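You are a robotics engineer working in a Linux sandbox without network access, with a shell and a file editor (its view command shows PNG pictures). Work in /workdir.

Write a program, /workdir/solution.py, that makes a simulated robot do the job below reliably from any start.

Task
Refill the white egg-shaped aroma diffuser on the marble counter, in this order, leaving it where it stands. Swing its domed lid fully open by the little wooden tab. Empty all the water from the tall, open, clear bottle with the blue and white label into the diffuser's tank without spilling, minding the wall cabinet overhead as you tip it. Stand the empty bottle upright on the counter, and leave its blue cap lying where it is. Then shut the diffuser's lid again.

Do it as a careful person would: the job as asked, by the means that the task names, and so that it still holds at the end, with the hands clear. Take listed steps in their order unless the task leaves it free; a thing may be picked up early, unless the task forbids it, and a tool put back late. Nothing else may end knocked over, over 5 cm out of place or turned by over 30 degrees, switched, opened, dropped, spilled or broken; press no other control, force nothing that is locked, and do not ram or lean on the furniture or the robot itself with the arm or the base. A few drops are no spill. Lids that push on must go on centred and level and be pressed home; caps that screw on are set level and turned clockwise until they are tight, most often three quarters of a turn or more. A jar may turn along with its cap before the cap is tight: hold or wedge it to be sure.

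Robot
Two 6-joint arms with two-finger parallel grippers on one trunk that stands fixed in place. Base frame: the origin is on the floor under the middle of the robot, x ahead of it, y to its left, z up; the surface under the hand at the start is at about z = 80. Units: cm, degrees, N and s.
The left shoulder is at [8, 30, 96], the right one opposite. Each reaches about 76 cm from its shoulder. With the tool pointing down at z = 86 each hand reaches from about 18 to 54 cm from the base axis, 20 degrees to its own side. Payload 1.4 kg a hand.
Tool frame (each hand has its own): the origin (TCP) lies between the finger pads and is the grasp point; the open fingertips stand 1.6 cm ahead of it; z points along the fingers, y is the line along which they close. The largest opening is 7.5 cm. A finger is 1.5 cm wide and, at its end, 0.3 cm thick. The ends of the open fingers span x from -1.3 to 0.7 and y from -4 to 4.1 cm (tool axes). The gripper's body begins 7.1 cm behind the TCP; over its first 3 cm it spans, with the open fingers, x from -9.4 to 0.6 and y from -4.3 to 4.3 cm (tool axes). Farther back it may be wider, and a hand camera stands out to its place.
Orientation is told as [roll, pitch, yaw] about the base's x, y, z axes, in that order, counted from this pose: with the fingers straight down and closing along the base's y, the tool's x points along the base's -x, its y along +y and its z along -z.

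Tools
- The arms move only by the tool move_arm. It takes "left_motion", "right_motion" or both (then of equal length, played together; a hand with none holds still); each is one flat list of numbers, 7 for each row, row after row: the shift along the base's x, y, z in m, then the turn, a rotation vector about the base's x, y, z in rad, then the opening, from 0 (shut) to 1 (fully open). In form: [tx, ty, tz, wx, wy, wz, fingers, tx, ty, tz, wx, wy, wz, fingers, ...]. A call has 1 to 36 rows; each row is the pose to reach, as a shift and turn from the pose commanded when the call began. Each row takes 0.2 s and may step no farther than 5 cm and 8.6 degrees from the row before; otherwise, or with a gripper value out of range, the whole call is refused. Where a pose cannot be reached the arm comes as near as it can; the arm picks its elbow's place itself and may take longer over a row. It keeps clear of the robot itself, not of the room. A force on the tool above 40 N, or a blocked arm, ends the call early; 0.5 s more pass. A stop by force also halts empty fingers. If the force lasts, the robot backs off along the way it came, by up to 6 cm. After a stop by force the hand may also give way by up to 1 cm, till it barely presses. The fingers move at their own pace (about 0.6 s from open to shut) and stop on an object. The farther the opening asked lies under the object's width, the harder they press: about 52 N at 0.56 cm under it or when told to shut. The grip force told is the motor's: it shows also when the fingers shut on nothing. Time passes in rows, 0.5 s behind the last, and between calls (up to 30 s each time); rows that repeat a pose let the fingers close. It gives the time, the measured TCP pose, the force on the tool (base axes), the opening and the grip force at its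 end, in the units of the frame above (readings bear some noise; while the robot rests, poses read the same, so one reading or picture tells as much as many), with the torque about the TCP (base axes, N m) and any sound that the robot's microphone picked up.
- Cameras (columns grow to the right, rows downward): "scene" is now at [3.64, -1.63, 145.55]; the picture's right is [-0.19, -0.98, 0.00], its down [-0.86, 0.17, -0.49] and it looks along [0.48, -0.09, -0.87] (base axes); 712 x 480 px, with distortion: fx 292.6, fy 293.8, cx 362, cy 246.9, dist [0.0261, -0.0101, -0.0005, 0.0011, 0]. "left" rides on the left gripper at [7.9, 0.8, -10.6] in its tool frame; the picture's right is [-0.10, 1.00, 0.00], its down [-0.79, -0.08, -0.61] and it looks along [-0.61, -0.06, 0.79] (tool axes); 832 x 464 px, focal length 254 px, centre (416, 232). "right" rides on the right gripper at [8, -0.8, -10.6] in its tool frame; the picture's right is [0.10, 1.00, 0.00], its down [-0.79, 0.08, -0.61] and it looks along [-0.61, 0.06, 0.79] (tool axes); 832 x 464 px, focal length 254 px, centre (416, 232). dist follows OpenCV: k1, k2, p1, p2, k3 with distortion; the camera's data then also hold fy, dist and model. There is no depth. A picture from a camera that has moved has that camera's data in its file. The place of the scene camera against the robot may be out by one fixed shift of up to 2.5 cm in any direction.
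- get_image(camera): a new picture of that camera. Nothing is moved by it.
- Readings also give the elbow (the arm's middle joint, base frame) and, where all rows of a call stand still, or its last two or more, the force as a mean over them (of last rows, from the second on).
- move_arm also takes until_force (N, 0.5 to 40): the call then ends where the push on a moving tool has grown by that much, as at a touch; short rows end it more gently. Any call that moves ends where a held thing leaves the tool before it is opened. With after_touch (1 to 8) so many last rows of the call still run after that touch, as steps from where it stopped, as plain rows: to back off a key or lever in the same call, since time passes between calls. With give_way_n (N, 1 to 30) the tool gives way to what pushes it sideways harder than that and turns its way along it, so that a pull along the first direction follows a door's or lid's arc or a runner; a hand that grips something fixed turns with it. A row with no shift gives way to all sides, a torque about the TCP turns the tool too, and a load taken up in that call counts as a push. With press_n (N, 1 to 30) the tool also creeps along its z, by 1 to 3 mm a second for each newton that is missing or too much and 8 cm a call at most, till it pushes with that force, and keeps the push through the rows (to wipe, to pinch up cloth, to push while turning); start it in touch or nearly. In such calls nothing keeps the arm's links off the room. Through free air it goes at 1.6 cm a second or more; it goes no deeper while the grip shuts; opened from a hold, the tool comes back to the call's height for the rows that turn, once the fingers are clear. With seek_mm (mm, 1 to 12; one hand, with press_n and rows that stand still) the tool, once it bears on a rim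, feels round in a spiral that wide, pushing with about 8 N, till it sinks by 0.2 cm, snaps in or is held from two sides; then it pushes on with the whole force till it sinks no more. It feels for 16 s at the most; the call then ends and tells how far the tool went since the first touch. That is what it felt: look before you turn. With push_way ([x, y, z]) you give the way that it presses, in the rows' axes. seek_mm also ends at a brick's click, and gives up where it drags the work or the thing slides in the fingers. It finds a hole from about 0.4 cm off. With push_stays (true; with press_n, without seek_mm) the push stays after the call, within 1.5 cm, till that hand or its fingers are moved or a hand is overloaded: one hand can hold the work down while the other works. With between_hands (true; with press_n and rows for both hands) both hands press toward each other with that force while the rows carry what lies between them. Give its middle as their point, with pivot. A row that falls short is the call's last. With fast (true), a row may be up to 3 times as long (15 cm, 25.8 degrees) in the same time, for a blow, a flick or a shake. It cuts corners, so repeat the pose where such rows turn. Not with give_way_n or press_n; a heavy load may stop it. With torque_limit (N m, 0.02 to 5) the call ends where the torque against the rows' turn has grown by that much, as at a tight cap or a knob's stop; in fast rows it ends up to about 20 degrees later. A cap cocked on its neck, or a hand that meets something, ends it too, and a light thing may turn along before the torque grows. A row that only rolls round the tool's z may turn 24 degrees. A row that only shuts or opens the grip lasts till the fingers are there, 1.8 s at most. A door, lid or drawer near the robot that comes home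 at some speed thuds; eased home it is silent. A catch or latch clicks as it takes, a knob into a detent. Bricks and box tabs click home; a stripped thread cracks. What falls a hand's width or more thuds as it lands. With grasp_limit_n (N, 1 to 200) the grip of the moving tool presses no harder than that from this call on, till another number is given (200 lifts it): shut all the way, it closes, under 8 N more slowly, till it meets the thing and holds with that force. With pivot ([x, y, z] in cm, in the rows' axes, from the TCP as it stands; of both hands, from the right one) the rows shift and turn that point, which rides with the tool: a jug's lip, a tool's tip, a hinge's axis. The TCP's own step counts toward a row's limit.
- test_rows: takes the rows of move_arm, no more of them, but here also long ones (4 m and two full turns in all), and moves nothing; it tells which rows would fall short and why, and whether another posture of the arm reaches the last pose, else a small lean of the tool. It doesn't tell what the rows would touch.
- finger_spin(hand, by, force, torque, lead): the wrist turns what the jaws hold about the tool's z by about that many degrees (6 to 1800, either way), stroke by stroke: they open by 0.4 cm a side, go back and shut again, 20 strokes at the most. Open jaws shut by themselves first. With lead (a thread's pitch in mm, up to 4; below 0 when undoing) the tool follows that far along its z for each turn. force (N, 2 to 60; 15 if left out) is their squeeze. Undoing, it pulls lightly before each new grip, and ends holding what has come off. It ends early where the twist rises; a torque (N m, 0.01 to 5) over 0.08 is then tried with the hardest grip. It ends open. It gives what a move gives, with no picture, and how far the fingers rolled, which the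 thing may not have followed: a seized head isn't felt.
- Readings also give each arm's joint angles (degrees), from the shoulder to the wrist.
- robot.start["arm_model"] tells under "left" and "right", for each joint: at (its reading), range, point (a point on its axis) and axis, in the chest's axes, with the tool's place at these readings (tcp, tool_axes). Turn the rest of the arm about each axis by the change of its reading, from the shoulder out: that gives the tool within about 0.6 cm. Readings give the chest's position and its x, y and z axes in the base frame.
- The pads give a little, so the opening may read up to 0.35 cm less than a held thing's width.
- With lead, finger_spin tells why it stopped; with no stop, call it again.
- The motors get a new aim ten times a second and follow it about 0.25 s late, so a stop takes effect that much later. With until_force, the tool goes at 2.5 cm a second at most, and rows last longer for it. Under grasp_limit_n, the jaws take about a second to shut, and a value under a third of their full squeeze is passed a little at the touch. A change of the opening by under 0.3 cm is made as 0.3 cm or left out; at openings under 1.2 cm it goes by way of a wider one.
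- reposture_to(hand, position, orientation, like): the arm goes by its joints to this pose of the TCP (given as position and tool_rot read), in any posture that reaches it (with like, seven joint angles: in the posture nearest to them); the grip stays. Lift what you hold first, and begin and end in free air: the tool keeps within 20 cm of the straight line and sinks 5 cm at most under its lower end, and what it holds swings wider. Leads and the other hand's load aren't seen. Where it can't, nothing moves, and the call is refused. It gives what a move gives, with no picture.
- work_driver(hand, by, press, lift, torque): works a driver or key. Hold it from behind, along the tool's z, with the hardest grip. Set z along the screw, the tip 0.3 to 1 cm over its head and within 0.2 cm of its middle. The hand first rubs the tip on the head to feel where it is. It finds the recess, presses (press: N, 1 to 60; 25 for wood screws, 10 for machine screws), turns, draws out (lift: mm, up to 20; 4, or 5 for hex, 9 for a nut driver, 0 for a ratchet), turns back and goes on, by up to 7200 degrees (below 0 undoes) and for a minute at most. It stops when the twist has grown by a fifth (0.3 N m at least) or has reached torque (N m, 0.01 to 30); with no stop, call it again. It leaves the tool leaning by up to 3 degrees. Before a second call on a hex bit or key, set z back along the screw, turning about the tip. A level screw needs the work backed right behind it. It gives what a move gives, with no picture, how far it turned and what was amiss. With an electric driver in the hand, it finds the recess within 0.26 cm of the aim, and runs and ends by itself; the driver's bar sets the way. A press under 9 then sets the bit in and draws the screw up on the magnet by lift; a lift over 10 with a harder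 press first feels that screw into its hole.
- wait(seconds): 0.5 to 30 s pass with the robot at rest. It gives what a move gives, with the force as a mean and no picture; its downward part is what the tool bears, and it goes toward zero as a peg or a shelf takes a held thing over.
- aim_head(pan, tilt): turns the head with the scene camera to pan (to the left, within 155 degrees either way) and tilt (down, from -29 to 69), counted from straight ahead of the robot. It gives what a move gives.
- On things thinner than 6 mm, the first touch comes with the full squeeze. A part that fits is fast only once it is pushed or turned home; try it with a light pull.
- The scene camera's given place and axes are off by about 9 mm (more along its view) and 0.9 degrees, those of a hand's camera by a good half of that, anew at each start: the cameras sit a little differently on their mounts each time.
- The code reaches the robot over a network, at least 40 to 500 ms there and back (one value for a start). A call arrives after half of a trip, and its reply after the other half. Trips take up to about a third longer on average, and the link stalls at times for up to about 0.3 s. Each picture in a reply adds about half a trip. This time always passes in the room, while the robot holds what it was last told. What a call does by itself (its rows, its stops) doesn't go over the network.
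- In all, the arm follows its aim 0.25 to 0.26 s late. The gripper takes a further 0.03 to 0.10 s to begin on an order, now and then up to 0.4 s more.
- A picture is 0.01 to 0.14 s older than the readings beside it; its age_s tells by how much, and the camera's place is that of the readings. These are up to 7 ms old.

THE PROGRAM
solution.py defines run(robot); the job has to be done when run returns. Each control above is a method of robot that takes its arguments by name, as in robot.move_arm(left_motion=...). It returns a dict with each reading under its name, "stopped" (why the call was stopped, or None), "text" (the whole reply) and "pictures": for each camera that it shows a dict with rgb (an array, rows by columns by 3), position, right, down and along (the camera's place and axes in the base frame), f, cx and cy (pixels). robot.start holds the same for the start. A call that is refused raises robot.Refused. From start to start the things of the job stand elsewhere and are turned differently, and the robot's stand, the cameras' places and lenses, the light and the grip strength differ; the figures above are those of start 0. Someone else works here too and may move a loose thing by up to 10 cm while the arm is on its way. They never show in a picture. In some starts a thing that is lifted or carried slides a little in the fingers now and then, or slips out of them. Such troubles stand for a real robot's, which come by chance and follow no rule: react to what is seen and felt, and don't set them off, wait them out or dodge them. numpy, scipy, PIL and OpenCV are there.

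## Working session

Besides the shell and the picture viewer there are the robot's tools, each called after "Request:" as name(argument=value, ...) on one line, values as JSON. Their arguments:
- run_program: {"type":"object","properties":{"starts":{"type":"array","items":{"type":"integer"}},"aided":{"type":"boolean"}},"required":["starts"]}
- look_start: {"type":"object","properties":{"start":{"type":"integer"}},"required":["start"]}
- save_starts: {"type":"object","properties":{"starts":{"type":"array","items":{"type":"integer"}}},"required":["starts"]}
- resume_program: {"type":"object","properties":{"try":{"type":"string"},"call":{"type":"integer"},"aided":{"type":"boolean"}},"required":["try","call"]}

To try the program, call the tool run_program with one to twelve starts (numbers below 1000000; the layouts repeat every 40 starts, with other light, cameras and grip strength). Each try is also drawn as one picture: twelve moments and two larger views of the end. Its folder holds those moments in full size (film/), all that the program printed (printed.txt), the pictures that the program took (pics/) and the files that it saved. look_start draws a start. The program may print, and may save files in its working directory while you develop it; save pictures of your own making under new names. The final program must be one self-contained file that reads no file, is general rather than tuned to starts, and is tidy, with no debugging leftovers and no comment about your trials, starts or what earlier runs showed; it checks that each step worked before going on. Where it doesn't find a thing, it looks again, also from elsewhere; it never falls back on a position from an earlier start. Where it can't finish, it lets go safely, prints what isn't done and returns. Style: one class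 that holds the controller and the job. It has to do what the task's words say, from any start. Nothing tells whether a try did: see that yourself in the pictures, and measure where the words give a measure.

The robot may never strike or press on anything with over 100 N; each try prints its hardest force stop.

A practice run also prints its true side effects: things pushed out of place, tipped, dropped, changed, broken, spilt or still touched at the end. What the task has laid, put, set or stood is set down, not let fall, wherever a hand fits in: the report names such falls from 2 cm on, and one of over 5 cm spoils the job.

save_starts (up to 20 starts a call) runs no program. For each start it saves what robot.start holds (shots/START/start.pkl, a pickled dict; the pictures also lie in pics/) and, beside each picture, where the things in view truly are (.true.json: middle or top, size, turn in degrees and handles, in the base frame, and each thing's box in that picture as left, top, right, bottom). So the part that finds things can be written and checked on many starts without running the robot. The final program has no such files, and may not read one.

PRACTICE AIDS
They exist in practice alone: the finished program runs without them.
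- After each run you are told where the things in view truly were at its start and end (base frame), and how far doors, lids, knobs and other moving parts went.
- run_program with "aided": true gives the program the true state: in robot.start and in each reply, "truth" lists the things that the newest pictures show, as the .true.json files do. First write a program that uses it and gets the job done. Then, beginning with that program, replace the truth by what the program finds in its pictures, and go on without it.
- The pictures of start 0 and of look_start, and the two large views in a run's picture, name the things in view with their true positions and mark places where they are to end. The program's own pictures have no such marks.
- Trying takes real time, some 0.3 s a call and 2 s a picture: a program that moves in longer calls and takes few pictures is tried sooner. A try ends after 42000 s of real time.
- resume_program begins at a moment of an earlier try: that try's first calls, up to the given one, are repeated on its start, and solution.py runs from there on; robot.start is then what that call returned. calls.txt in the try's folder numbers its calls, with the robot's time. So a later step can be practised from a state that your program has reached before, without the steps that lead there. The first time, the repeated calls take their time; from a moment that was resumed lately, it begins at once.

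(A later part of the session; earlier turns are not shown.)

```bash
            -warmer, warmer, (at(view.warmth, -3) + at(view.warmth, 3)) / 2 - at(view.warmth, 0),
            2 * np.abs(at(view.light, 1) - at(view.light, -1)) + np.abs(warmer),
            3 * np.abs(at(view.green, 1.2) - at(view.green, -1.2)),
            (at(view.grey, 1) - at(view.grey, -1)) / 150 * (at(view.grey, -3) < 110)])
        rows = np.arange(len(pixels))
        best = np.clip(np.argmax(strength * (1 - 0.3 * (offsets / reach) ** 2), 1), 1, len(offsets) - 2)
        before, peak, after = (strength[rows, best + k] for k in (-1, 0, 1))
        curve = np.minimum(before - 2 * peak + after, -1e-6)
        shift = offsets[best] + 0.5 * np.clip(0.5 * (before - after) / curve, -1, 1)
        found = (peak > np.where(model.kind == BLUE_LINE, 0.08, 0.13)) & (peak >= 0.97 * np.maximum(before, after))
        return shift, found & self.in_picture(view, line[rows, best])

    def rough_fit(self, view, things, entries):
        """Search the filter's widest doubts for the state whose coloured outlines fall on coloured edges."""
        model = self.outlines(view, things)
        use = model.kind <= BLUE_LINE
        if use.sum() < 10:
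            return self.state.copy()
        model = SimpleNamespace(**{key: value[use] for key, value in vars(model).items()})
        pixels, normals = self.normals(view, model, self.state)
        values, vectors = np.linalg.eigh(self.cov)
        root = vectors * np.sqrt(np.maximum(values, 0))
        slope = self.slopes(lambda x: self.drawn(view, model, x).ravel(), entries) @ root
        _, sizes, modes = np.linalg.svd(slope, full_matrices=False)
        sizes, modes = sizes[:8] / math.sqrt(len(pixels)), modes[:8]
        moves, sign = slope @ modes.T, np.where(model.kind == COOLER, -1, 1)
        rows, columns = view.grey.shape
        best = np.zeros((1, len(modes)))
        for blur, width in ((5.0, 60.0), (3.5, 8.0), (2.0, 3.5), (1.5, 2.0)):
            smooth = cv2.GaussianBlur(view.warmth, (0, 0), blur)
            across, down = (cv2.Sobel(smooth, -1, i, 1 - i) * blur / 3.2 for i in (1, 0))
            valley = (cv2.GaussianBlur(view.warmth, (0, 0), 2.5 * blur) - smooth) * blur
            tries = best[self.random.integers(len(best), size=2000)]
            tries = tries + self.random.normal(size=tries.shape) * np.minimum(1.3, width / sizes)
            tries[:len(best)] = best
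            at = np.rint(pixels + (tries @ moves.T).reshape(len(tries), -1, 2)).astype(int)
            u, v = np.clip(at[..., 0], 0, columns - 1), np.clip(at[..., 1], 0, rows - 1)
            strength = np.where(model.kind == BLUE_LINE, valley[v, u],
                                sign * (across[v, u] * normals[:, 0] + down[v, u] * normals[:, 1]))
            score = (np.clip(strength, -0.15, 0.4) * self.in_picture(view, at)).sum(1) - 0.25 * (tries ** 2).sum(1)
            best = tries[np.argsort(-score)[:12]]
        return self.state + root @ modes.T @ best[0]

    def fit(self, view, things, needed=()):
        """Fit the outlines of some things to a picture, and tell what share of each outline was found.

        The filter takes the result only if the things that are needed were found.
        """
        if view.camera == "scene":
            names = ["head"]
        else:
            names = self.arm_parts(view.camera) + [view.camera + " mount"]
            self.age_rest(view.camera)
            things = tuple(things) + ("fingers",)
        if self.holder not in (None, view.camera) and "bottle" in things:
            names += self.arm_parts(self.holder)
            self.age_rest(self.holder)
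        names += [name for name in ("diffuser", "bottle", "wall") if name in things] + ["lid"]
        entries = self.entries(names)
        x, information = self.rough_fit(view, things, entries), np.linalg.inv(self.cov)
        unsure = view.camera != "scene" and np.diag(self.cov)[self.part[view.camera + " mount"]][1] > 0.04
        for reach in (6, 6, 5, 4, 3, 2.5, 2.5):
            model = self.outlines(view, things, x)
            pixels, normals = self.normals(view, model, x)
            shift, found = self.find_edges(view, model, pixels, normals, reach)
            scale = np.full(len(shift), reach / 3.5)
            if unsure and reach > 4:
                fingers = model.kind == BRIGHTER
                far_shift, far_found = self.find_edges(view, model, pixels, normals, 20)
                shift[fingers], found[fingers], scale[fingers] = far_shift[fingers], far_found[fingers], 6
            slope = self.slopes(lambda y: (self.drawn(view, model, y) * normals).sum(1), entries, x)
            trust = found / np.where(model.kind == ANY_EDGE, 2.2, 1.2) ** 2
            step = np.zeros(len(x))
            for _ in range(4):
                weight = trust / (1 + ((shift - slope @ step) / scale) ** 2)
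                total = information + slope.T @ (slope * weight[:, None])
                step = np.linalg.solve(total, slope.T @ (weight * shift) - information @ (x - self.state))
            x = x + step
        good, shown = found & (np.abs(shift - slope @ step) < 1.3), self.in_picture(view, pixels)
        result = SimpleNamespace(state=x, model=model, good=good, shown=shown, share={}, count={})
        groups = {"diffuser": np.isin(model.name, ("foot", "body", "dome", "tab")), "bottle": model.frame == "bottle"}
        groups.update({name: model.name == name for name in ("tab", "foot", "dome", "band", "ring", "tiles", "fingers")})
        for name, mine in groups.items():
            result.count[name] = int((good & mine).sum())
            clear = mine & shown & ((model.kind != ANY_EDGE) | good | (name == "dome"))
            result.share[name] = result.count[name] / max(clear.sum(), 1)
        result.ok = all(result.share[name] > 0.55 and result.count[name] >= (6 if name == "tab" else 20) for name in needed)
        if result.ok:
            self.state, self.cov = x, np.linalg.inv(total)
        return result

    def age_rest(self, hand):
        """What the arm's model leaves unexplained holds only near the posture where it was seen."""
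        keep = math.exp(-np.sum(((self.joints[hand] - self.pictured_at[hand]) / (40 * DEG)) ** 2)) * 0.95
        part = self.part[hand + " rest"]
        self.state[part] *= keep
        self.cov[part, :] *= keep
        self.cov[:, part] *= keep
        self.loosen(hand + " rest", self.spread[part] * math.sqrt(1 - keep ** 2))
        self.pictured_at[hand] = self.joints[hand].copy()

    # ------------------------------------------------------------------ searching the counter

    def search_counter(self, view, score):
        """The place on the counter that scores best; score gets a function that reads rings round each place."""
        pose = self.camera_pose(view)
        places = np.stack(np.meshgrid(np.arange(20, 82, 0.6), np.arange(-48, 30, 0.6)), -1).reshape(-1, 2)
        facing = np.arctan2(*(pose[0][:2] - places).T[::-1])

        def ring(channel, radius, height, span=65, count=9):
            a = facing[:, None] + np.radians(np.linspace(-span, span, count))
            points = np.stack([places[:, :1] + radius * np.cos(a), places[:, 1:] + radius * np.sin(a),
                               np.full(a.shape, COUNTER + height)], -1)
            return self.sample(channel, self.project(view, pose, points))

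        scores = score(ring)
        return places[np.argmax(scores)], scores.max()

    def search_diffuser(self, view):
        """Look for a wooden band under a plain white body."""
        def score(ring):
            wood = ring(view.warmth, 6.0, 2.4, 80, 11)
            white = [ring(view.warmth, r, z) for r, z in ((5.5, 5.5), (5.2, 8.3), (3.0, 12.5))]
            light = np.hstack([ring(view.light, r, z) for r, z in ((5.5, 5.5), (5.2, 8.3), (3.0, 12.5))])
            inner = np.clip(wood - ring(view.warmth, 5.4, 5.8, 60, 11), 0, 0.7).mean(1)
            outer = np.clip(wood - ring(view.warmth, 7.6, 0, 80, 11), 0, 0.7).mean(1)
            neutral = np.median(view.warmth[view.light > np.median(view.light)])
            plain = np.clip(np.abs(np.hstack(white) - neutral), 0, 0.5).mean(1)
            dark = np.clip(np.median(view.light) - light, 0, 0.5).mean(1)
            return np.minimum(inner, outer) + 0.5 * (inner + outer) - plain - dark
        return self.search_counter(view, score)

    def search_bottle(self, view):
        """Look for a blue band, a blue line and a blue ring over one another."""
        valley = cv2.GaussianBlur(view.warmth, (0, 0), 3.0) - view.warmth

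        def score(ring):
            band = ring(view.warmth, BOTTLE_RADIUS, (BAND_LOW + BAND_HIGH) / 2)
            above, below = ring(view.warmth, BOTTLE_RADIUS, 6.5), ring(view.warmth, BOTTLE_RADIUS + 1, 0)
            stripe = np.clip(np.minimum(above, below) - band, 0, 0.5).mean(1)
            line = np.clip(ring(valley, BOTTLE_RADIUS, LABEL_TOP, 165, 12), -0.1, 0.15).mean(1)
            neck = np.clip(ring(valley, NECK_RADIUS, NECK_RING, 165, 12), -0.1, 0.3).mean(1)
            return stripe + line + 1.5 * neck
        return self.search_counter(view, score)

    def tab_strength(self, view, origins, axes):
        """How much the picture shows a small wooden patch where each of these lid frames has its tab."""
        pose = self.camera_pose(view)
        offsets = np.array([[0.3, 0, 0], [0.3, 0.6, 0], [0.3, -0.6, 0]])
        world = origins[..., None, :] + np.einsum("...ij,kj->...ki", axes, TAB_MIDDLE + offsets)
        pixels = self.project(view, pose, world)
        size = view.picture["f"] * 2.3 / np.linalg.norm(world[:, 0] - pose[0], axis=1)
        around = self.sample(view.warmth, pixels[:, :1] + size[:, None, None] * circle(1, 0, 12)[:, :2])
        patch = self.sample(view.warmth, pixels).mean(1)
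        return (patch - np.sort(around, 1)[:, -4]) * self.in_picture(view, pixels[:, 0])

    def search_tab(self, view):
        """Which way the tab points, the lid being shut."""
        yaws = np.radians(np.arange(-180, 180, 2.0))
        strength = self.tab_strength(view, np.tile(self.diffuser()[0], (len(yaws), 1)), about(2, yaws))
        return yaws[np.argmax(strength)], strength.max()

    def search_wall(self, view):
        """How far ahead the green tiles stand."""
        pose, xs = self.camera_pose(view), np.arange(55, 105, 0.4)

        def row(dx, height):
            points = np.stack(np.broadcast_arrays(xs[:, None] + dx, np.arange(-30, 30, 2.0), COUNTER + height), -1)
            return self.sample(view.green, self.project(view, pose, points))

        score = (np.median(row(0, TILE_HEIGHT - 1) - row(0, TILE_HEIGHT + 1), 1)
                 + np.median(row(0, 1.5) - row(-1.5, 0), 1))
        return xs[np.argmax(score)], score.max()

E
cat > src/20_motion.py <<'E'
    # ------------------------------------------------------------------ moving

    def read(self, reply):
        for hand in HANDS:
            axes = Rotation.from_euler("xyz", reply[hand + "_tool_rot"], degrees=True).as_matrix() @ TOOL_DOWN
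            told = np.radians(np.delete(reply[hand + "_joint angles"], 2))
            exact = inverse(hand, np.array(reply[hand + "_position"]), axes)
            self.joints[hand] = exact if np.abs(exact - told).max() < 0.25 * DEG else told
            self.width[hand] = reply[hand + "_gripper_width"]
            self.force[hand] = np.array(reply[hand + "_contact_force"])

    @staticmethod
    def spheres(arm, width):
        """Centres and radii of balls that together hold the arm and its hand."""
        half = width / 2
        hand = [(-4.4, 0, z, 3.1) for z in (-10.5, -13.5, -16.5)] + [(8.6, 0, -11.3, 2.4), (4.5, 0, -11.3, 1.0), (1, 0, -11.3, 1.0)]
        hand += [(x, y, -7.0, 1.8) for x in (-7.8, -4.3, -0.7) for y in (-3.2, 0, 3.2)]
        finger = [(0, 0.1, 1.0, 0.75), (-0.3, 0.2, -0.3, 0.95), (-0.2, 0.4, -1.9, 1.0), (-1.9, 0.3, -1.9, 1.0),
                  (-0.3, 0.9, -3.7, 1.3), (-3.2, 0.6, -3.7, 1.4), (-0.4, 1.4, -5.5, 1.5), (-4.2, 1.4, -5.5, 1.6),
                  (-7.7, 1.3, -5.5, 1.7)]
        hand = np.array(hand + [(x, side * (y + half), z, r) for x, y, z, r in finger for side in (1, -1)])
        centres = [arm.tcp[..., None, :] + np.einsum("...ij,kj->...ki", arm.axes, hand[:, :3])]
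        links = [(arm.knuckle + 4.5 * arm.motor, 3.5), (arm.knuckle + 7.5 * arm.motor, 3.8),
                 (arm.wrist + 2 * arm.motor, 4.3), ((arm.wrist + arm.knuckle) / 2 + 2 * arm.motor, 3.5), (arm.elbow, 6.5)]
        links += [(arm.elbow + (arm.wrist - arm.elbow) * t + 2.5 * (1 - t) * UP, 4.6) for t in (0.25, 0.45, 0.65, 0.85)]
        centres.append(np.stack([centre for centre, _ in links], -2))
        return np.concatenate(centres, -2), np.r_[hand[:, 3], [radius for _, radius in links]]

E
cat > build.sh <<'E'
#!/bin/bash
cd /workdir; cat src/*.py > dev/core.py; cat src/*.py "$@" > solution.py
E
chmod +x build.sh; ./build.sh
cat > dev/off.py <<'E'
import sys,pickle,json,time; sys.path.insert(0,'/workdir/dev'); sys.path.insert(0,'/workdir')
from core import *
from mont import mont
np.set_printoptions(precision=2,suppress=True,linewidth=170)
def truth(s):
    T={}
    for c in ['scene','left','right']:
        for t in json.load(open(f'/workdir/shots/{s}/pics/000_{c}.true.json'))['things']: T.setdefault(t['name'],t)
    return T
def job(s):
    st=pickle.load(open(f'/workdir/shots/{s}/start.pkl','rb')); return DiffuserRefill(SimpleNamespace(start=st)),st
def overlay(j,v,r,sc=1):
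    im=cv2.resize(np.ascontiguousarray(v.picture['rgb'][...,::-1]),None,fx=sc,fy=sc,interpolation=cv2.INTER_CUBIC)
    for u,g in zip(j.drawn(v,r.model,r.state),r.good): cv2.circle(im,tuple(((u+.5)*sc-.5).round().astype(int).tolist()),1,(0,255,0) if g else (0,0,255),-1)
    return im
def wrap(a): return (a+180)%360-180
E
cat > dev/o1.py <<'E'
from off import *
for s in range(40):
    j,st=job(s); T=truth(s); t0=time.time(); v=j.view('scene',st['pictures']['scene'])
    d,sd=j.search_diffuser(v); b,sb=j.search_bottle(v); w,sw=j.search_wall(v)
    j.reset('diffuser',[*d,0,0,0,0],[3,3,.1,.014,.014,.3]); j.reset('bottle',[*b,0,0,0],[3,3,.03,.003,.003]); j.reset('wall',w,[4])
    y,sy=j.search_tab(v); j.state[j.part['diffuser']][5]=y
    r=j.fit(v,('diffuser','bottle','wall'))
    print(s,d-T['aroma diffuser']['centre'][:2],'%.2f'%sd,b-T['distilled water bottle']['centre'][:2],'%.2f'%sb,'w %.1f %.2f'%(w,sw),'tab %d %.2f'%(wrap(y/DEG-T['aroma diffuser']['yaw']+90),sy),'|',
      j.get('diffuser')[:2]-T['aroma diffuser']['centre'][:2],'%d'%wrap(j.get('diffuser')[5]/DEG-T['aroma diffuser']['yaw']+90),j.get('bottle')[:2]-T['distilled water bottle']['centre'][:2],np.array([r.share[k] for k in('diffuser','tab','bottle','tiles')]),'%.1fs'%(time.time()-t0))
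E
python3 dev/o1.py
```

```text
0 [ 2.2 -1.5] 1.09 [ 0.7 -1.1] 0.70 w 80.6 0.38 tab 83 0.51 | [ 1.96 -1.54] 85 [ 2.09 -1.48] [1.   0.   0.72 0.97] 0.5s
1 [ 0.  -0.7] 0.96 [-0.4 -0.7] 0.80 w 73.8 0.37 tab 10 0.36 | [ 0.31 -1.01] 0 [ 0.2  -0.78] [0.84 0.88 0.78 1.  ] 0.4s
2 [ 1.5 -0.2] 1.28 [ 0.  -0.6] 0.72 w 79.8 0.41 tab 13 0.90 | [ 1.4  -0.58] 0 [ 0.88 -1.04] [0.94 0.93 0.81 0.06] 0.4s
3 [2.  1.4] 1.23 [1.2 1.2] 0.66 w 75.8 0.40 tab -5 0.64 | [1.58 1.32] 2 [1.4  1.42] [0.95 1.   0.77 0.94] 0.4s
4 [3.4 0.9] 1.23 [1.9 0.6] 0.77 w 82.2 0.38 tab 10 0.82 | [2.99 0.79] -2 [2.31 0.86] [0.94 1.   0.79 0.97] 0.3s
5 [1.6 0. ] 0.84 [0.8 0.8] 0.78 w 80.2 0.38 tab -2 0.18 | [1.93 0.14] 1 [1.88 0.37] [0.87 1.   0.78 0.94] 0.3s
6 [-1.7 -0.1] 1.22 [-2.8  0. ] 0.71 w 71.0 0.40 tab 17 0.81 | [-2.08 -0.19] -1 [-1.95 -0.16] [0.98 1.   0.83 0.93] 0.4s
7 [ 2.8 -0.2] 1.20 [1.5 0.5] 0.75 w 76.2 0.43 tab -14 0.91 | [2.21 0.08] 2 [1.8  0.31] [0.94 0.88 0.84 0.88] 0.4s
8 [1.2 1.2] 1.16 [0.9 1.6] 0.65 w 74.6 0.36 tab -4 0.61 | [1.36 1.25] 0 [1.3  1.28] [0.9  0.91 0.76 0.94] 0.4s
9 [ 0.9 -1. ] 1.30 [ 0.  -0.9] 0.72 w 75.4 0.36 tab -8 0.75 | [ 0.25 -1.01] 0 [-0.05 -1.03] [0.95 1.   0.77 1.  ] 0.4s
10 [-1.4 -2.5] 1.20 [-2.2 -2.6] 0.67 w 77.0 0.41 tab -16 0.75 | [-1.08 -2.75] 0 [-1.46 -2.58] [0.97 1.   0.79 0.97] 0.4s
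11 [0.4 0.7] 1.22 [-0.5  0.4] 0.90 w 73.8 0.38 tab 8 0.54 | [0.26 0.58] 0 [-0.17  0.31] [0.94 1.   0.87 0.94] 0.4s
12 [-0.1  2. ] 0.63 [-1.1  2. ] 0.78 w 79.4 0.41 tab -1 0.76 | [-0.52  1.89] 2 [-0.77  1.81] [0.65 0.   0.9  0.88] 0.4s
13 [1.1 0.7] 1.29 [-0.8  1.5] 0.64 w 79.8 0.39 tab 2 0.43 | [0.25 1.07] 0 [-0.32  1.09] [0.84 0.73 0.79 0.94] 0.5s
14 [0.6 0.5] 1.22 [-0.2  0.8] 0.56 w 74.6 0.42 tab 0 0.87 | [0.64 0.45] 0 [0.39 0.75] [0.95 1.   0.74 0.97] 0.4s
15 [ 2.7 -1.3] 1.26 [ 1.2 -1.1] 0.77 w 81.0 0.37 tab 8 0.83 | [ 2.36 -1.27] -4 [ 1.63 -0.91] [0.97 0.89 0.79 0.94] 0.4s
16 [-1.1  2.8] 1.21 [-2.1  2.5] 0.61 w 72.6 0.37 tab -14 0.70 | [-1.23  2.6 ] 0 [-1.53  2.2 ] [1.   1.   0.77 0.97] 0.5s
17 [1.2 0.5] 0.96 [0.  0.2] 0.95 w 74.2 0.39 tab -13 0.90 | [0.48 0.21] 0 [0.31 0.01] [0.92 1.   0.89 0.94] 0.5s
18 [2.8 0.6] 1.27 [ 1.8 -0.6] 0.65 w 82.2 0.37 tab -6 0.87 | [2.39 0.16] 2 [ 1.75 -0.22] [1.   1.   0.77 0.94] 0.5s
19 [ 1.  -0.5] 0.85 [-0.3 -0.5] 0.80 w 75.0 0.39 tab 4 0.17 | [ 0.49 -0.6 ] -1 [ 0.15 -0.59] [0.96 1.   0.78 0.94] 0.4s
20 [ 2.1 -2.1] 0.62 [ 0.7 -1.7] 0.75 w 81.0 0.40 tab -12 0.92 | [ 1.01 -2.06] 1 [ 0.75 -2.02] [0.88 1.   0.82 0.97] 0.4s
21 [ 3.2 -0.2] 1.18 [1.5 0.1] 0.66 w 76.2 0.43 tab -10 0.60 | [ 2.96 -0.27] 4 [ 2.54 -0.16] [0.93 1.   0.84 0.94] 0.4s
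22 [ 0.  -0.7] 1.19 [-0.6 -0.8] 0.52 w 77.4 0.40 tab -1 0.54 | [ 0.22 -0.77] 0 [ 0.21 -0.83] [0.93 1.   0.78 0.94] 0.5s
23 [1.1 1.8] 0.94 [0.5 1. ] 0.76 w 74.6 0.41 tab -6 0.85 | [0.68 1.45] 0 [0.74 1.21] [0.94 1.   0.79 0.94] 0.4s
24 [-0.6 -0.7] 1.11 [-1.6 -0.1] 0.88 w 73.0 0.37 tab -6 0.13 | [-0.56 -0.58] 0 [-0.86 -0.48] [0.89 1.   0.83 0.  ] 0.5s
25 [0.5 0.7] 1.09 [-0.8  1.2] 0.87 w 74.6 0.38 tab -9 0.47 | [-0.1   0.77] 0 [-0.33  0.86] [0.88 1.   0.87 0.88] 0.4s
26 [ 0.5 -0.3] 1.29 [0.1 0. ] 0.72 w 74.6 0.42 tab -2 0.91 | [ 0.23 -0.25] 1 [ 0.32 -0.19] [0.94 1.   0.86 0.92] 0.5s
27 [-0.9 -1.6] 1.28 [-2.  -0.9] 0.77 w 77.4 0.42 tab 5 0.43 | [-1.58 -1.34] -1 [-1.88 -0.92] [1.   1.   0.71 0.94] 0.4s
28 [-0.6 -0.1] 1.17 [-1.   0.4] 0.75 w 72.2 0.39 tab 17 0.97 | [-0.45 -0.05] -1 [-0.54  0.19] [0.95 1.   0.75 0.9 ] 0.5s
29 [ 5.2 -0.4] 1.26 [ 2.7 -0.6] 0.64 w 79.4 0.40 tab -12 0.89 | [ 4.17 -0.64] 2 [ 3.22 -0.55] [0.97 0.86 0.82 0.94] 0.4s
30 [ 0.9 -0.6] 1.18 [ 0.  -0.8] 0.63 w 79.0 0.35 tab -10 0.80 | [ 0.59 -0.7 ] 1 [ 0.58 -0.54] [1.   1.   0.69 0.97] 0.4s
31 [ 0.3 -1. ] 1.18 [-1.  -0.7] 0.61 w 73.4 0.37 tab -4 0.43 | [-0.09 -0.78] 1 [-0.34 -0.84] [0.9  0.92 0.77 0.94] 0.4s
32 [2.4 1.2] 1.28 [1.6 1.2] 0.53 w 81.8 0.41 tab -2 0.74 | [2.37 1.2 ] 1 [1.76 1.25] [0.97 1.   0.74 0.92] 0.4s
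33 [-0.2  0. ] 1.13 [0.2 0.3] 0.68 w 73.4 0.41 tab 1 0.45 | [ 0.55 -0.14] -1 [0.46 0.08] [0.96 1.   0.84 0.94] 0.4s
34 [0.3 0.7] 1.10 [-1.2  1.2] 0.85 w 79.0 0.43 tab 2 0.31 | [-0.73  0.83] 0 [-0.97  0.94] [0.81 0.73 0.84 0.88] 0.4s
35 [ 0.9 -0.8] 1.19 [ 0.3 -0.7] 0.64 w 74.6 0.40 tab 2 0.71 | [ 1.37 -0.83] -1 [ 0.99 -0.77] [0.89 0.9  0.73 0.09] 0.4s
36 [-1.4 -0.3] 1.21 [-1.8  0.2] 0.64 w 77.4 0.38 tab -10 0.88 | [-1.63 -0.33] 0 [-1.69 -0.18] [0.97 1.   0.73 0.94] 0.4s
37 [ 2.2 -0.5] 1.15 [ 0.8 -0.3] 0.75 w 75.8 0.41 tab -5 0.36 | [ 1.86 -0.44] 1 [ 1.38 -0.41] [0.97 1.   0.76 0.94] 0.4s
38 [ 0.  -0.6] 1.21 [-0.3 -0.7] 0.71 w 73.8 0.36 tab 7 1.02 | [-0.09 -0.55] 1 [-0.31 -0.53] [0.97 0.88 0.74 0.94] 0.4s
39 [ 1.3 -2.4] 1.22 [ 0.7 -2.3] 0.88 w 74.6 0.42 tab -8 0.82 | [ 1.41 -2.24] 0 [ 1.55 -2.02] [1.   1.   0.87 0.91] 0.4s
```

```bash
cd /workdir && ls && cat build.sh && wc -l src/* dev/* && cat src/00_head.py
```

```text
build.sh
crops.py
dev
mont.py
pics
runs
shots
solution.py
src
start0
tab.py
v
#!/bin/bash
cd /workdir; cat src/*.py > dev/core.py; cat src/*.py "$@" > solution.py
   182 src/00_head.py
   457 src/10_vision.py
    28 src/20_motion.py
    25 dev/an.py
   502 dev/cal.pkl
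   667 dev/core.py
    25 dev/e1.py
    33 dev/e2.py
    11 dev/e3.py
    66 dev/kin.py
     9 dev/o1.py
    16 dev/off.py
     7 dev/t1.py
    31 dev/t2.py
    27 dev/t3.py
    20 dev/t4.py
    14 dev/t5.py
    51 dev/t6.py
    27 dev/t7.py
    14 dev/t8.py
   118 dev/trk.py
  2330 total
"""Refill the aroma diffuser: open its lid, empty the bottle into it, stand the bottle up, shut the lid.

Lengths are in cm and angles in radians. One Kalman filter holds where the things are and how far
the arms and cameras are from their readings; it is fed by fitting outlines to the pictures. Every
motion is planned with the arm's own kinematics against a model of the room.
"""
import math
from types import SimpleNamespace

import cv2
import numpy as np
from scipy.ndimage import map_coordinates
from scipy.spatial.transform import Rotation

DEG = math.pi / 180
UP = np.array([0.0, 0.0, 1.0])
HANDS = ("right", "left")
SIDE = {"right": 1, "left": -1}

# The arm, from the shoulder out.
ARM_BASE = {hand: np.array([6.0, -30.0 * side, 96.0]) for hand, side in SIDE.items()}
SHOULDER, UPPER_ARM, FOREARM, WRIST, HAND, CRANK = 2.0, 26.4, 25.22, 7.4, 16.62, 4.4
FOREARM_BEND = 13.76 * DEG
JOINT_LOW = np.radians([-140, -84, 27, -85, 8, -115])
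JOINT_HIGH = np.radians([140, 114, 168, 85, 172, 115])
JOINT_FRICTION = np.radians([0.2, 0.4, 0.4, 0.35, 0.35, 0.3])
TOOL_DOWN = np.diag([-1.0, 1.0, -1.0])
FULL_OPENING = 7.5
CAMERA_PLACE = {"right": np.array([8.02, -0.75, -10.52]), "left": np.array([7.91, 0.86, -10.63])}
CAMERA_AXES = {hand: np.array([[0.0975 * side, 0.9952, 0.0], [-0.7871, 0.0771 * side, -0.612],
                               [-0.6091, 0.0596 * side, 0.7908]]).T for hand, side in SIDE.items()}
# A finger's outline as its own camera sees it (tool axes, y counted outward from the pad).
FINGER_OUTLINE = np.array([[-3.51, 0, -2.4], [-0.7, 0, 1.6], [0.59, 0, 1.6], [0.59, 0.26, 1.6],
                           [0.71, 0.66, -1.22], [0.74, 1.88, -4.2]])
FINGER_HULL = np.vstack([FINGER_OUTLINE, [[0.8, 2.6, -5.4], [0.8, 2.6, -6.5], [0.8, 0, -6.5], [-5, 0, -4]]])
PALM_HULL = np.array([[x, y, z] for x in (-9.2, 0.8) for y in (-4.5, 4.5) for z in (-5.4, -8.3)])

# The furniture.
COUNTER = 80.0
TILE_HEIGHT = 15.08
CABINET_HEIGHT, CABINET_DEPTH = 50.0, 25.0

# The diffuser as (radius, height) profiles; its x axis points from the hinge to the tab.
FOOT_PROFILE = np.array([[5.34, 0.0], [6.08, 1.2], [5.9, 3.6]])
BODY_PROFILE = np.array([[5.28, 3.6], [5.56, 5.5], [5.22, 8.3], [4.63, 11.0]])
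DOME_PROFILE = np.array([[4.6, 11.1], [4.08, 12.6], [3.26, 14.6], [1.94, 15.6], [0.3, 16.05]])
HINGE = np.array([-4.8, 0.0, 11.1])
TAB_MIDDLE, TAB_HALF = np.array([4.94, 0.0, 11.5]), np.array([0.79, 1.11, 0.18])
LID_OPEN = 105 * DEG

# The bottle: its profile, and the heights of its blue band, label line and neck ring.
BOTTLE_RADIUS, BOTTLE_HEIGHT, NECK_RADIUS = 3.39, 18.8, 1.51
BOTTLE_PROFILE = np.array([[3.4, 0.0], [3.4, 13.5], [1.6, 17.0], [1.5, 18.8]])
BAND_LOW, BAND_HIGH, LABEL_TOP, NECK_RING = 2.49, 4.12, 11.45, 17.31

# Kinds of outline, told along the outline's outward normal.
COOLER, WARMER, BLUE_LINE, ANY_EDGE, TILE_EDGE, BRIGHTER = range(6)


def unit(v):
    return v / (np.linalg.norm(v, axis=-1, keepdims=True) + 1e-12)


def about(axis, angle):
    """Rotation matrices about the x (0), y (1) or z (2) axis."""
    angle = np.asarray(angle, float)
    i, j = (axis + 1) % 3, (axis + 2) % 3
    m = np.zeros(angle.shape + (3, 3))
    m[..., axis, axis] = 1
    m[..., i, i] = m[..., j, j] = np.cos(angle)
    m[..., j, i] = np.sin(angle)
    m[..., i, j] = -m[..., j, i]
    return m


def turn(vector):
    """The rotation matrices of rotation vectors."""
    return Rotation.from_rotvec(vector).as_matrix()


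def turn_vector(matrix):
    return Rotation.from_matrix(matrix).as_rotvec()


def tilted(xy):
    return turn([xy[0], xy[1], 0.0])


def rotate(matrix, vector):
    return np.einsum("...ij,...j->...i", matrix, vector)


def tool_axes(heading, dip, roll):
    """Axes of a tool that points at a heading, dips under the level and is rolled about its fingers."""
    return about(2, heading) @ about(1, np.asarray(dip) - math.pi / 2) @ TOOL_DOWN @ about(2, roll)


def circle(radius, height, count=32):
    a = np.arange(count) * 2 * math.pi / count
    return np.column_stack([radius * np.cos(a), radius * np.sin(a), np.full(count, height)])


def revolve(profile):
    return np.vstack([circle(r, z) for r, z in profile])


def profile_distance(profile, points):
    """Signed distance, a little short at the edges, from the convex solid that a profile sweeps out."""
    r, z = np.hypot(points[..., 0], points[..., 1]), points[..., 2]
    side = -np.inf
    for (r0, z0), (r1, z1) in zip(profile[:-1], profile[1:]):
        side = np.maximum(side, ((r - r0) * (z1 - z0) - (z - z0) * (r1 - r0)) / math.hypot(r1 - r0, z1 - z0))
    return np.maximum(side, np.maximum(profile[0, 1] - z, z - profile[-1, 1]))


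def box_distance(middle, half, points):
    d = np.abs(points - middle) - half
    return np.linalg.norm(np.maximum(d, 0), axis=-1) + np.minimum(d.max(-1), 0)


def forward(hand, q):
    """The joints' places and the tool's pose for joint angles q (any leading shape)."""
    side, q = SIDE[hand], np.asarray(q, float)
    swing = about(2, side * q[..., 0])
    pitch = q[..., 1] + q[..., 2] + q[..., 3]
    shoulder = ARM_BASE[hand] + SHOULDER * swing[..., 0]
    elbow = shoulder + UPPER_ARM * (swing @ about(1, q[..., 1]))[..., 2]
    wrist = elbow + FOREARM * (swing @ about(1, q[..., 1] + q[..., 2] - FOREARM_BEND))[..., 2]
    link = swing @ about(1, pitch)
    knuckle = wrist + WRIST * link[..., 2]
    axes = link @ about(0, side * (q[..., 4] - math.pi / 2)) @ about(2, side * q[..., 5])
    tcp = knuckle + HAND * axes[..., 2] + CRANK * axes[..., 0]
    return SimpleNamespace(shoulder=shoulder, elbow=elbow, wrist=wrist, knuckle=knuckle,
                           motor=-link[..., 0], tcp=tcp, axes=axes)


def inverse(hand, tcp, axes):
    """Joint angles for tool poses; a pose out of reach gets an elbow angle below its range."""
    side = SIDE[hand]
    w = tcp - HAND * axes[..., 2] - CRANK * axes[..., 0] - ARM_BASE[hand]
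    swing = np.arctan2(w[..., 1], w[..., 0])
    local = about(2, -swing) @ axes
    z, x = local[..., 2], local[..., 0]
    pitch = np.arctan2(z[..., 0], z[..., 2]) % (2 * math.pi)
    u = np.hypot(w[..., 0], w[..., 1]) - SHOULDER - WRIST * np.sin(pitch)
    v = w[..., 2] - WRIST * np.cos(pitch)
    c = (u * u + v * v - UPPER_ARM ** 2 - FOREARM ** 2) / (2 * UPPER_ARM * FOREARM)
    bend = np.arccos(np.clip(c, -1, 1))
    lift = np.arctan2(u, v) - np.arctan2(FOREARM * np.sin(bend), UPPER_ARM + FOREARM * np.cos(bend))
    elbow = bend + FOREARM_BEND - np.maximum(c - 1, 0)
    x0 = np.stack([np.cos(pitch), np.zeros_like(pitch), -np.sin(pitch)], -1)
    roll = np.arctan2((x * np.cross(z, x0)).sum(-1), (x * x0).sum(-1))
    return np.stack([side * swing, lift, elbow, pitch - lift - elbow,
                     math.pi / 2 - side * np.arcsin(np.clip(z[..., 1], -1, 1)), side * roll], -1)


def joint_room(q):
    """How far the joint nearest to an end of its range is from it."""
    return np.minimum(q - JOINT_LOW, JOINT_HIGH - q).min(-1)


class Unfinished(Exception):
    """A step that could not be done."""


class DiffuserRefill:
    """The controller and the job."""

    def __init__(self, robot):
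        self.robot = robot
        self.random = np.random.default_rng(0)
        self.joints, self.width, self.force = {}, {}, {}
        self.read(robot.start)
        self.command = {hand: self.joints[hand].copy() for hand in HANDS}
        self.sag = {hand: np.zeros(6) for hand in HANDS}
        self.opening = {hand: self.width[hand] for hand in HANDS}
        self.pictured_at = {hand: self.joints[hand].copy() for hand in HANDS}
        self.holder = None
        self.grip_axes = np.eye(3)
        self.clutter = []
        self.start_filter()
```

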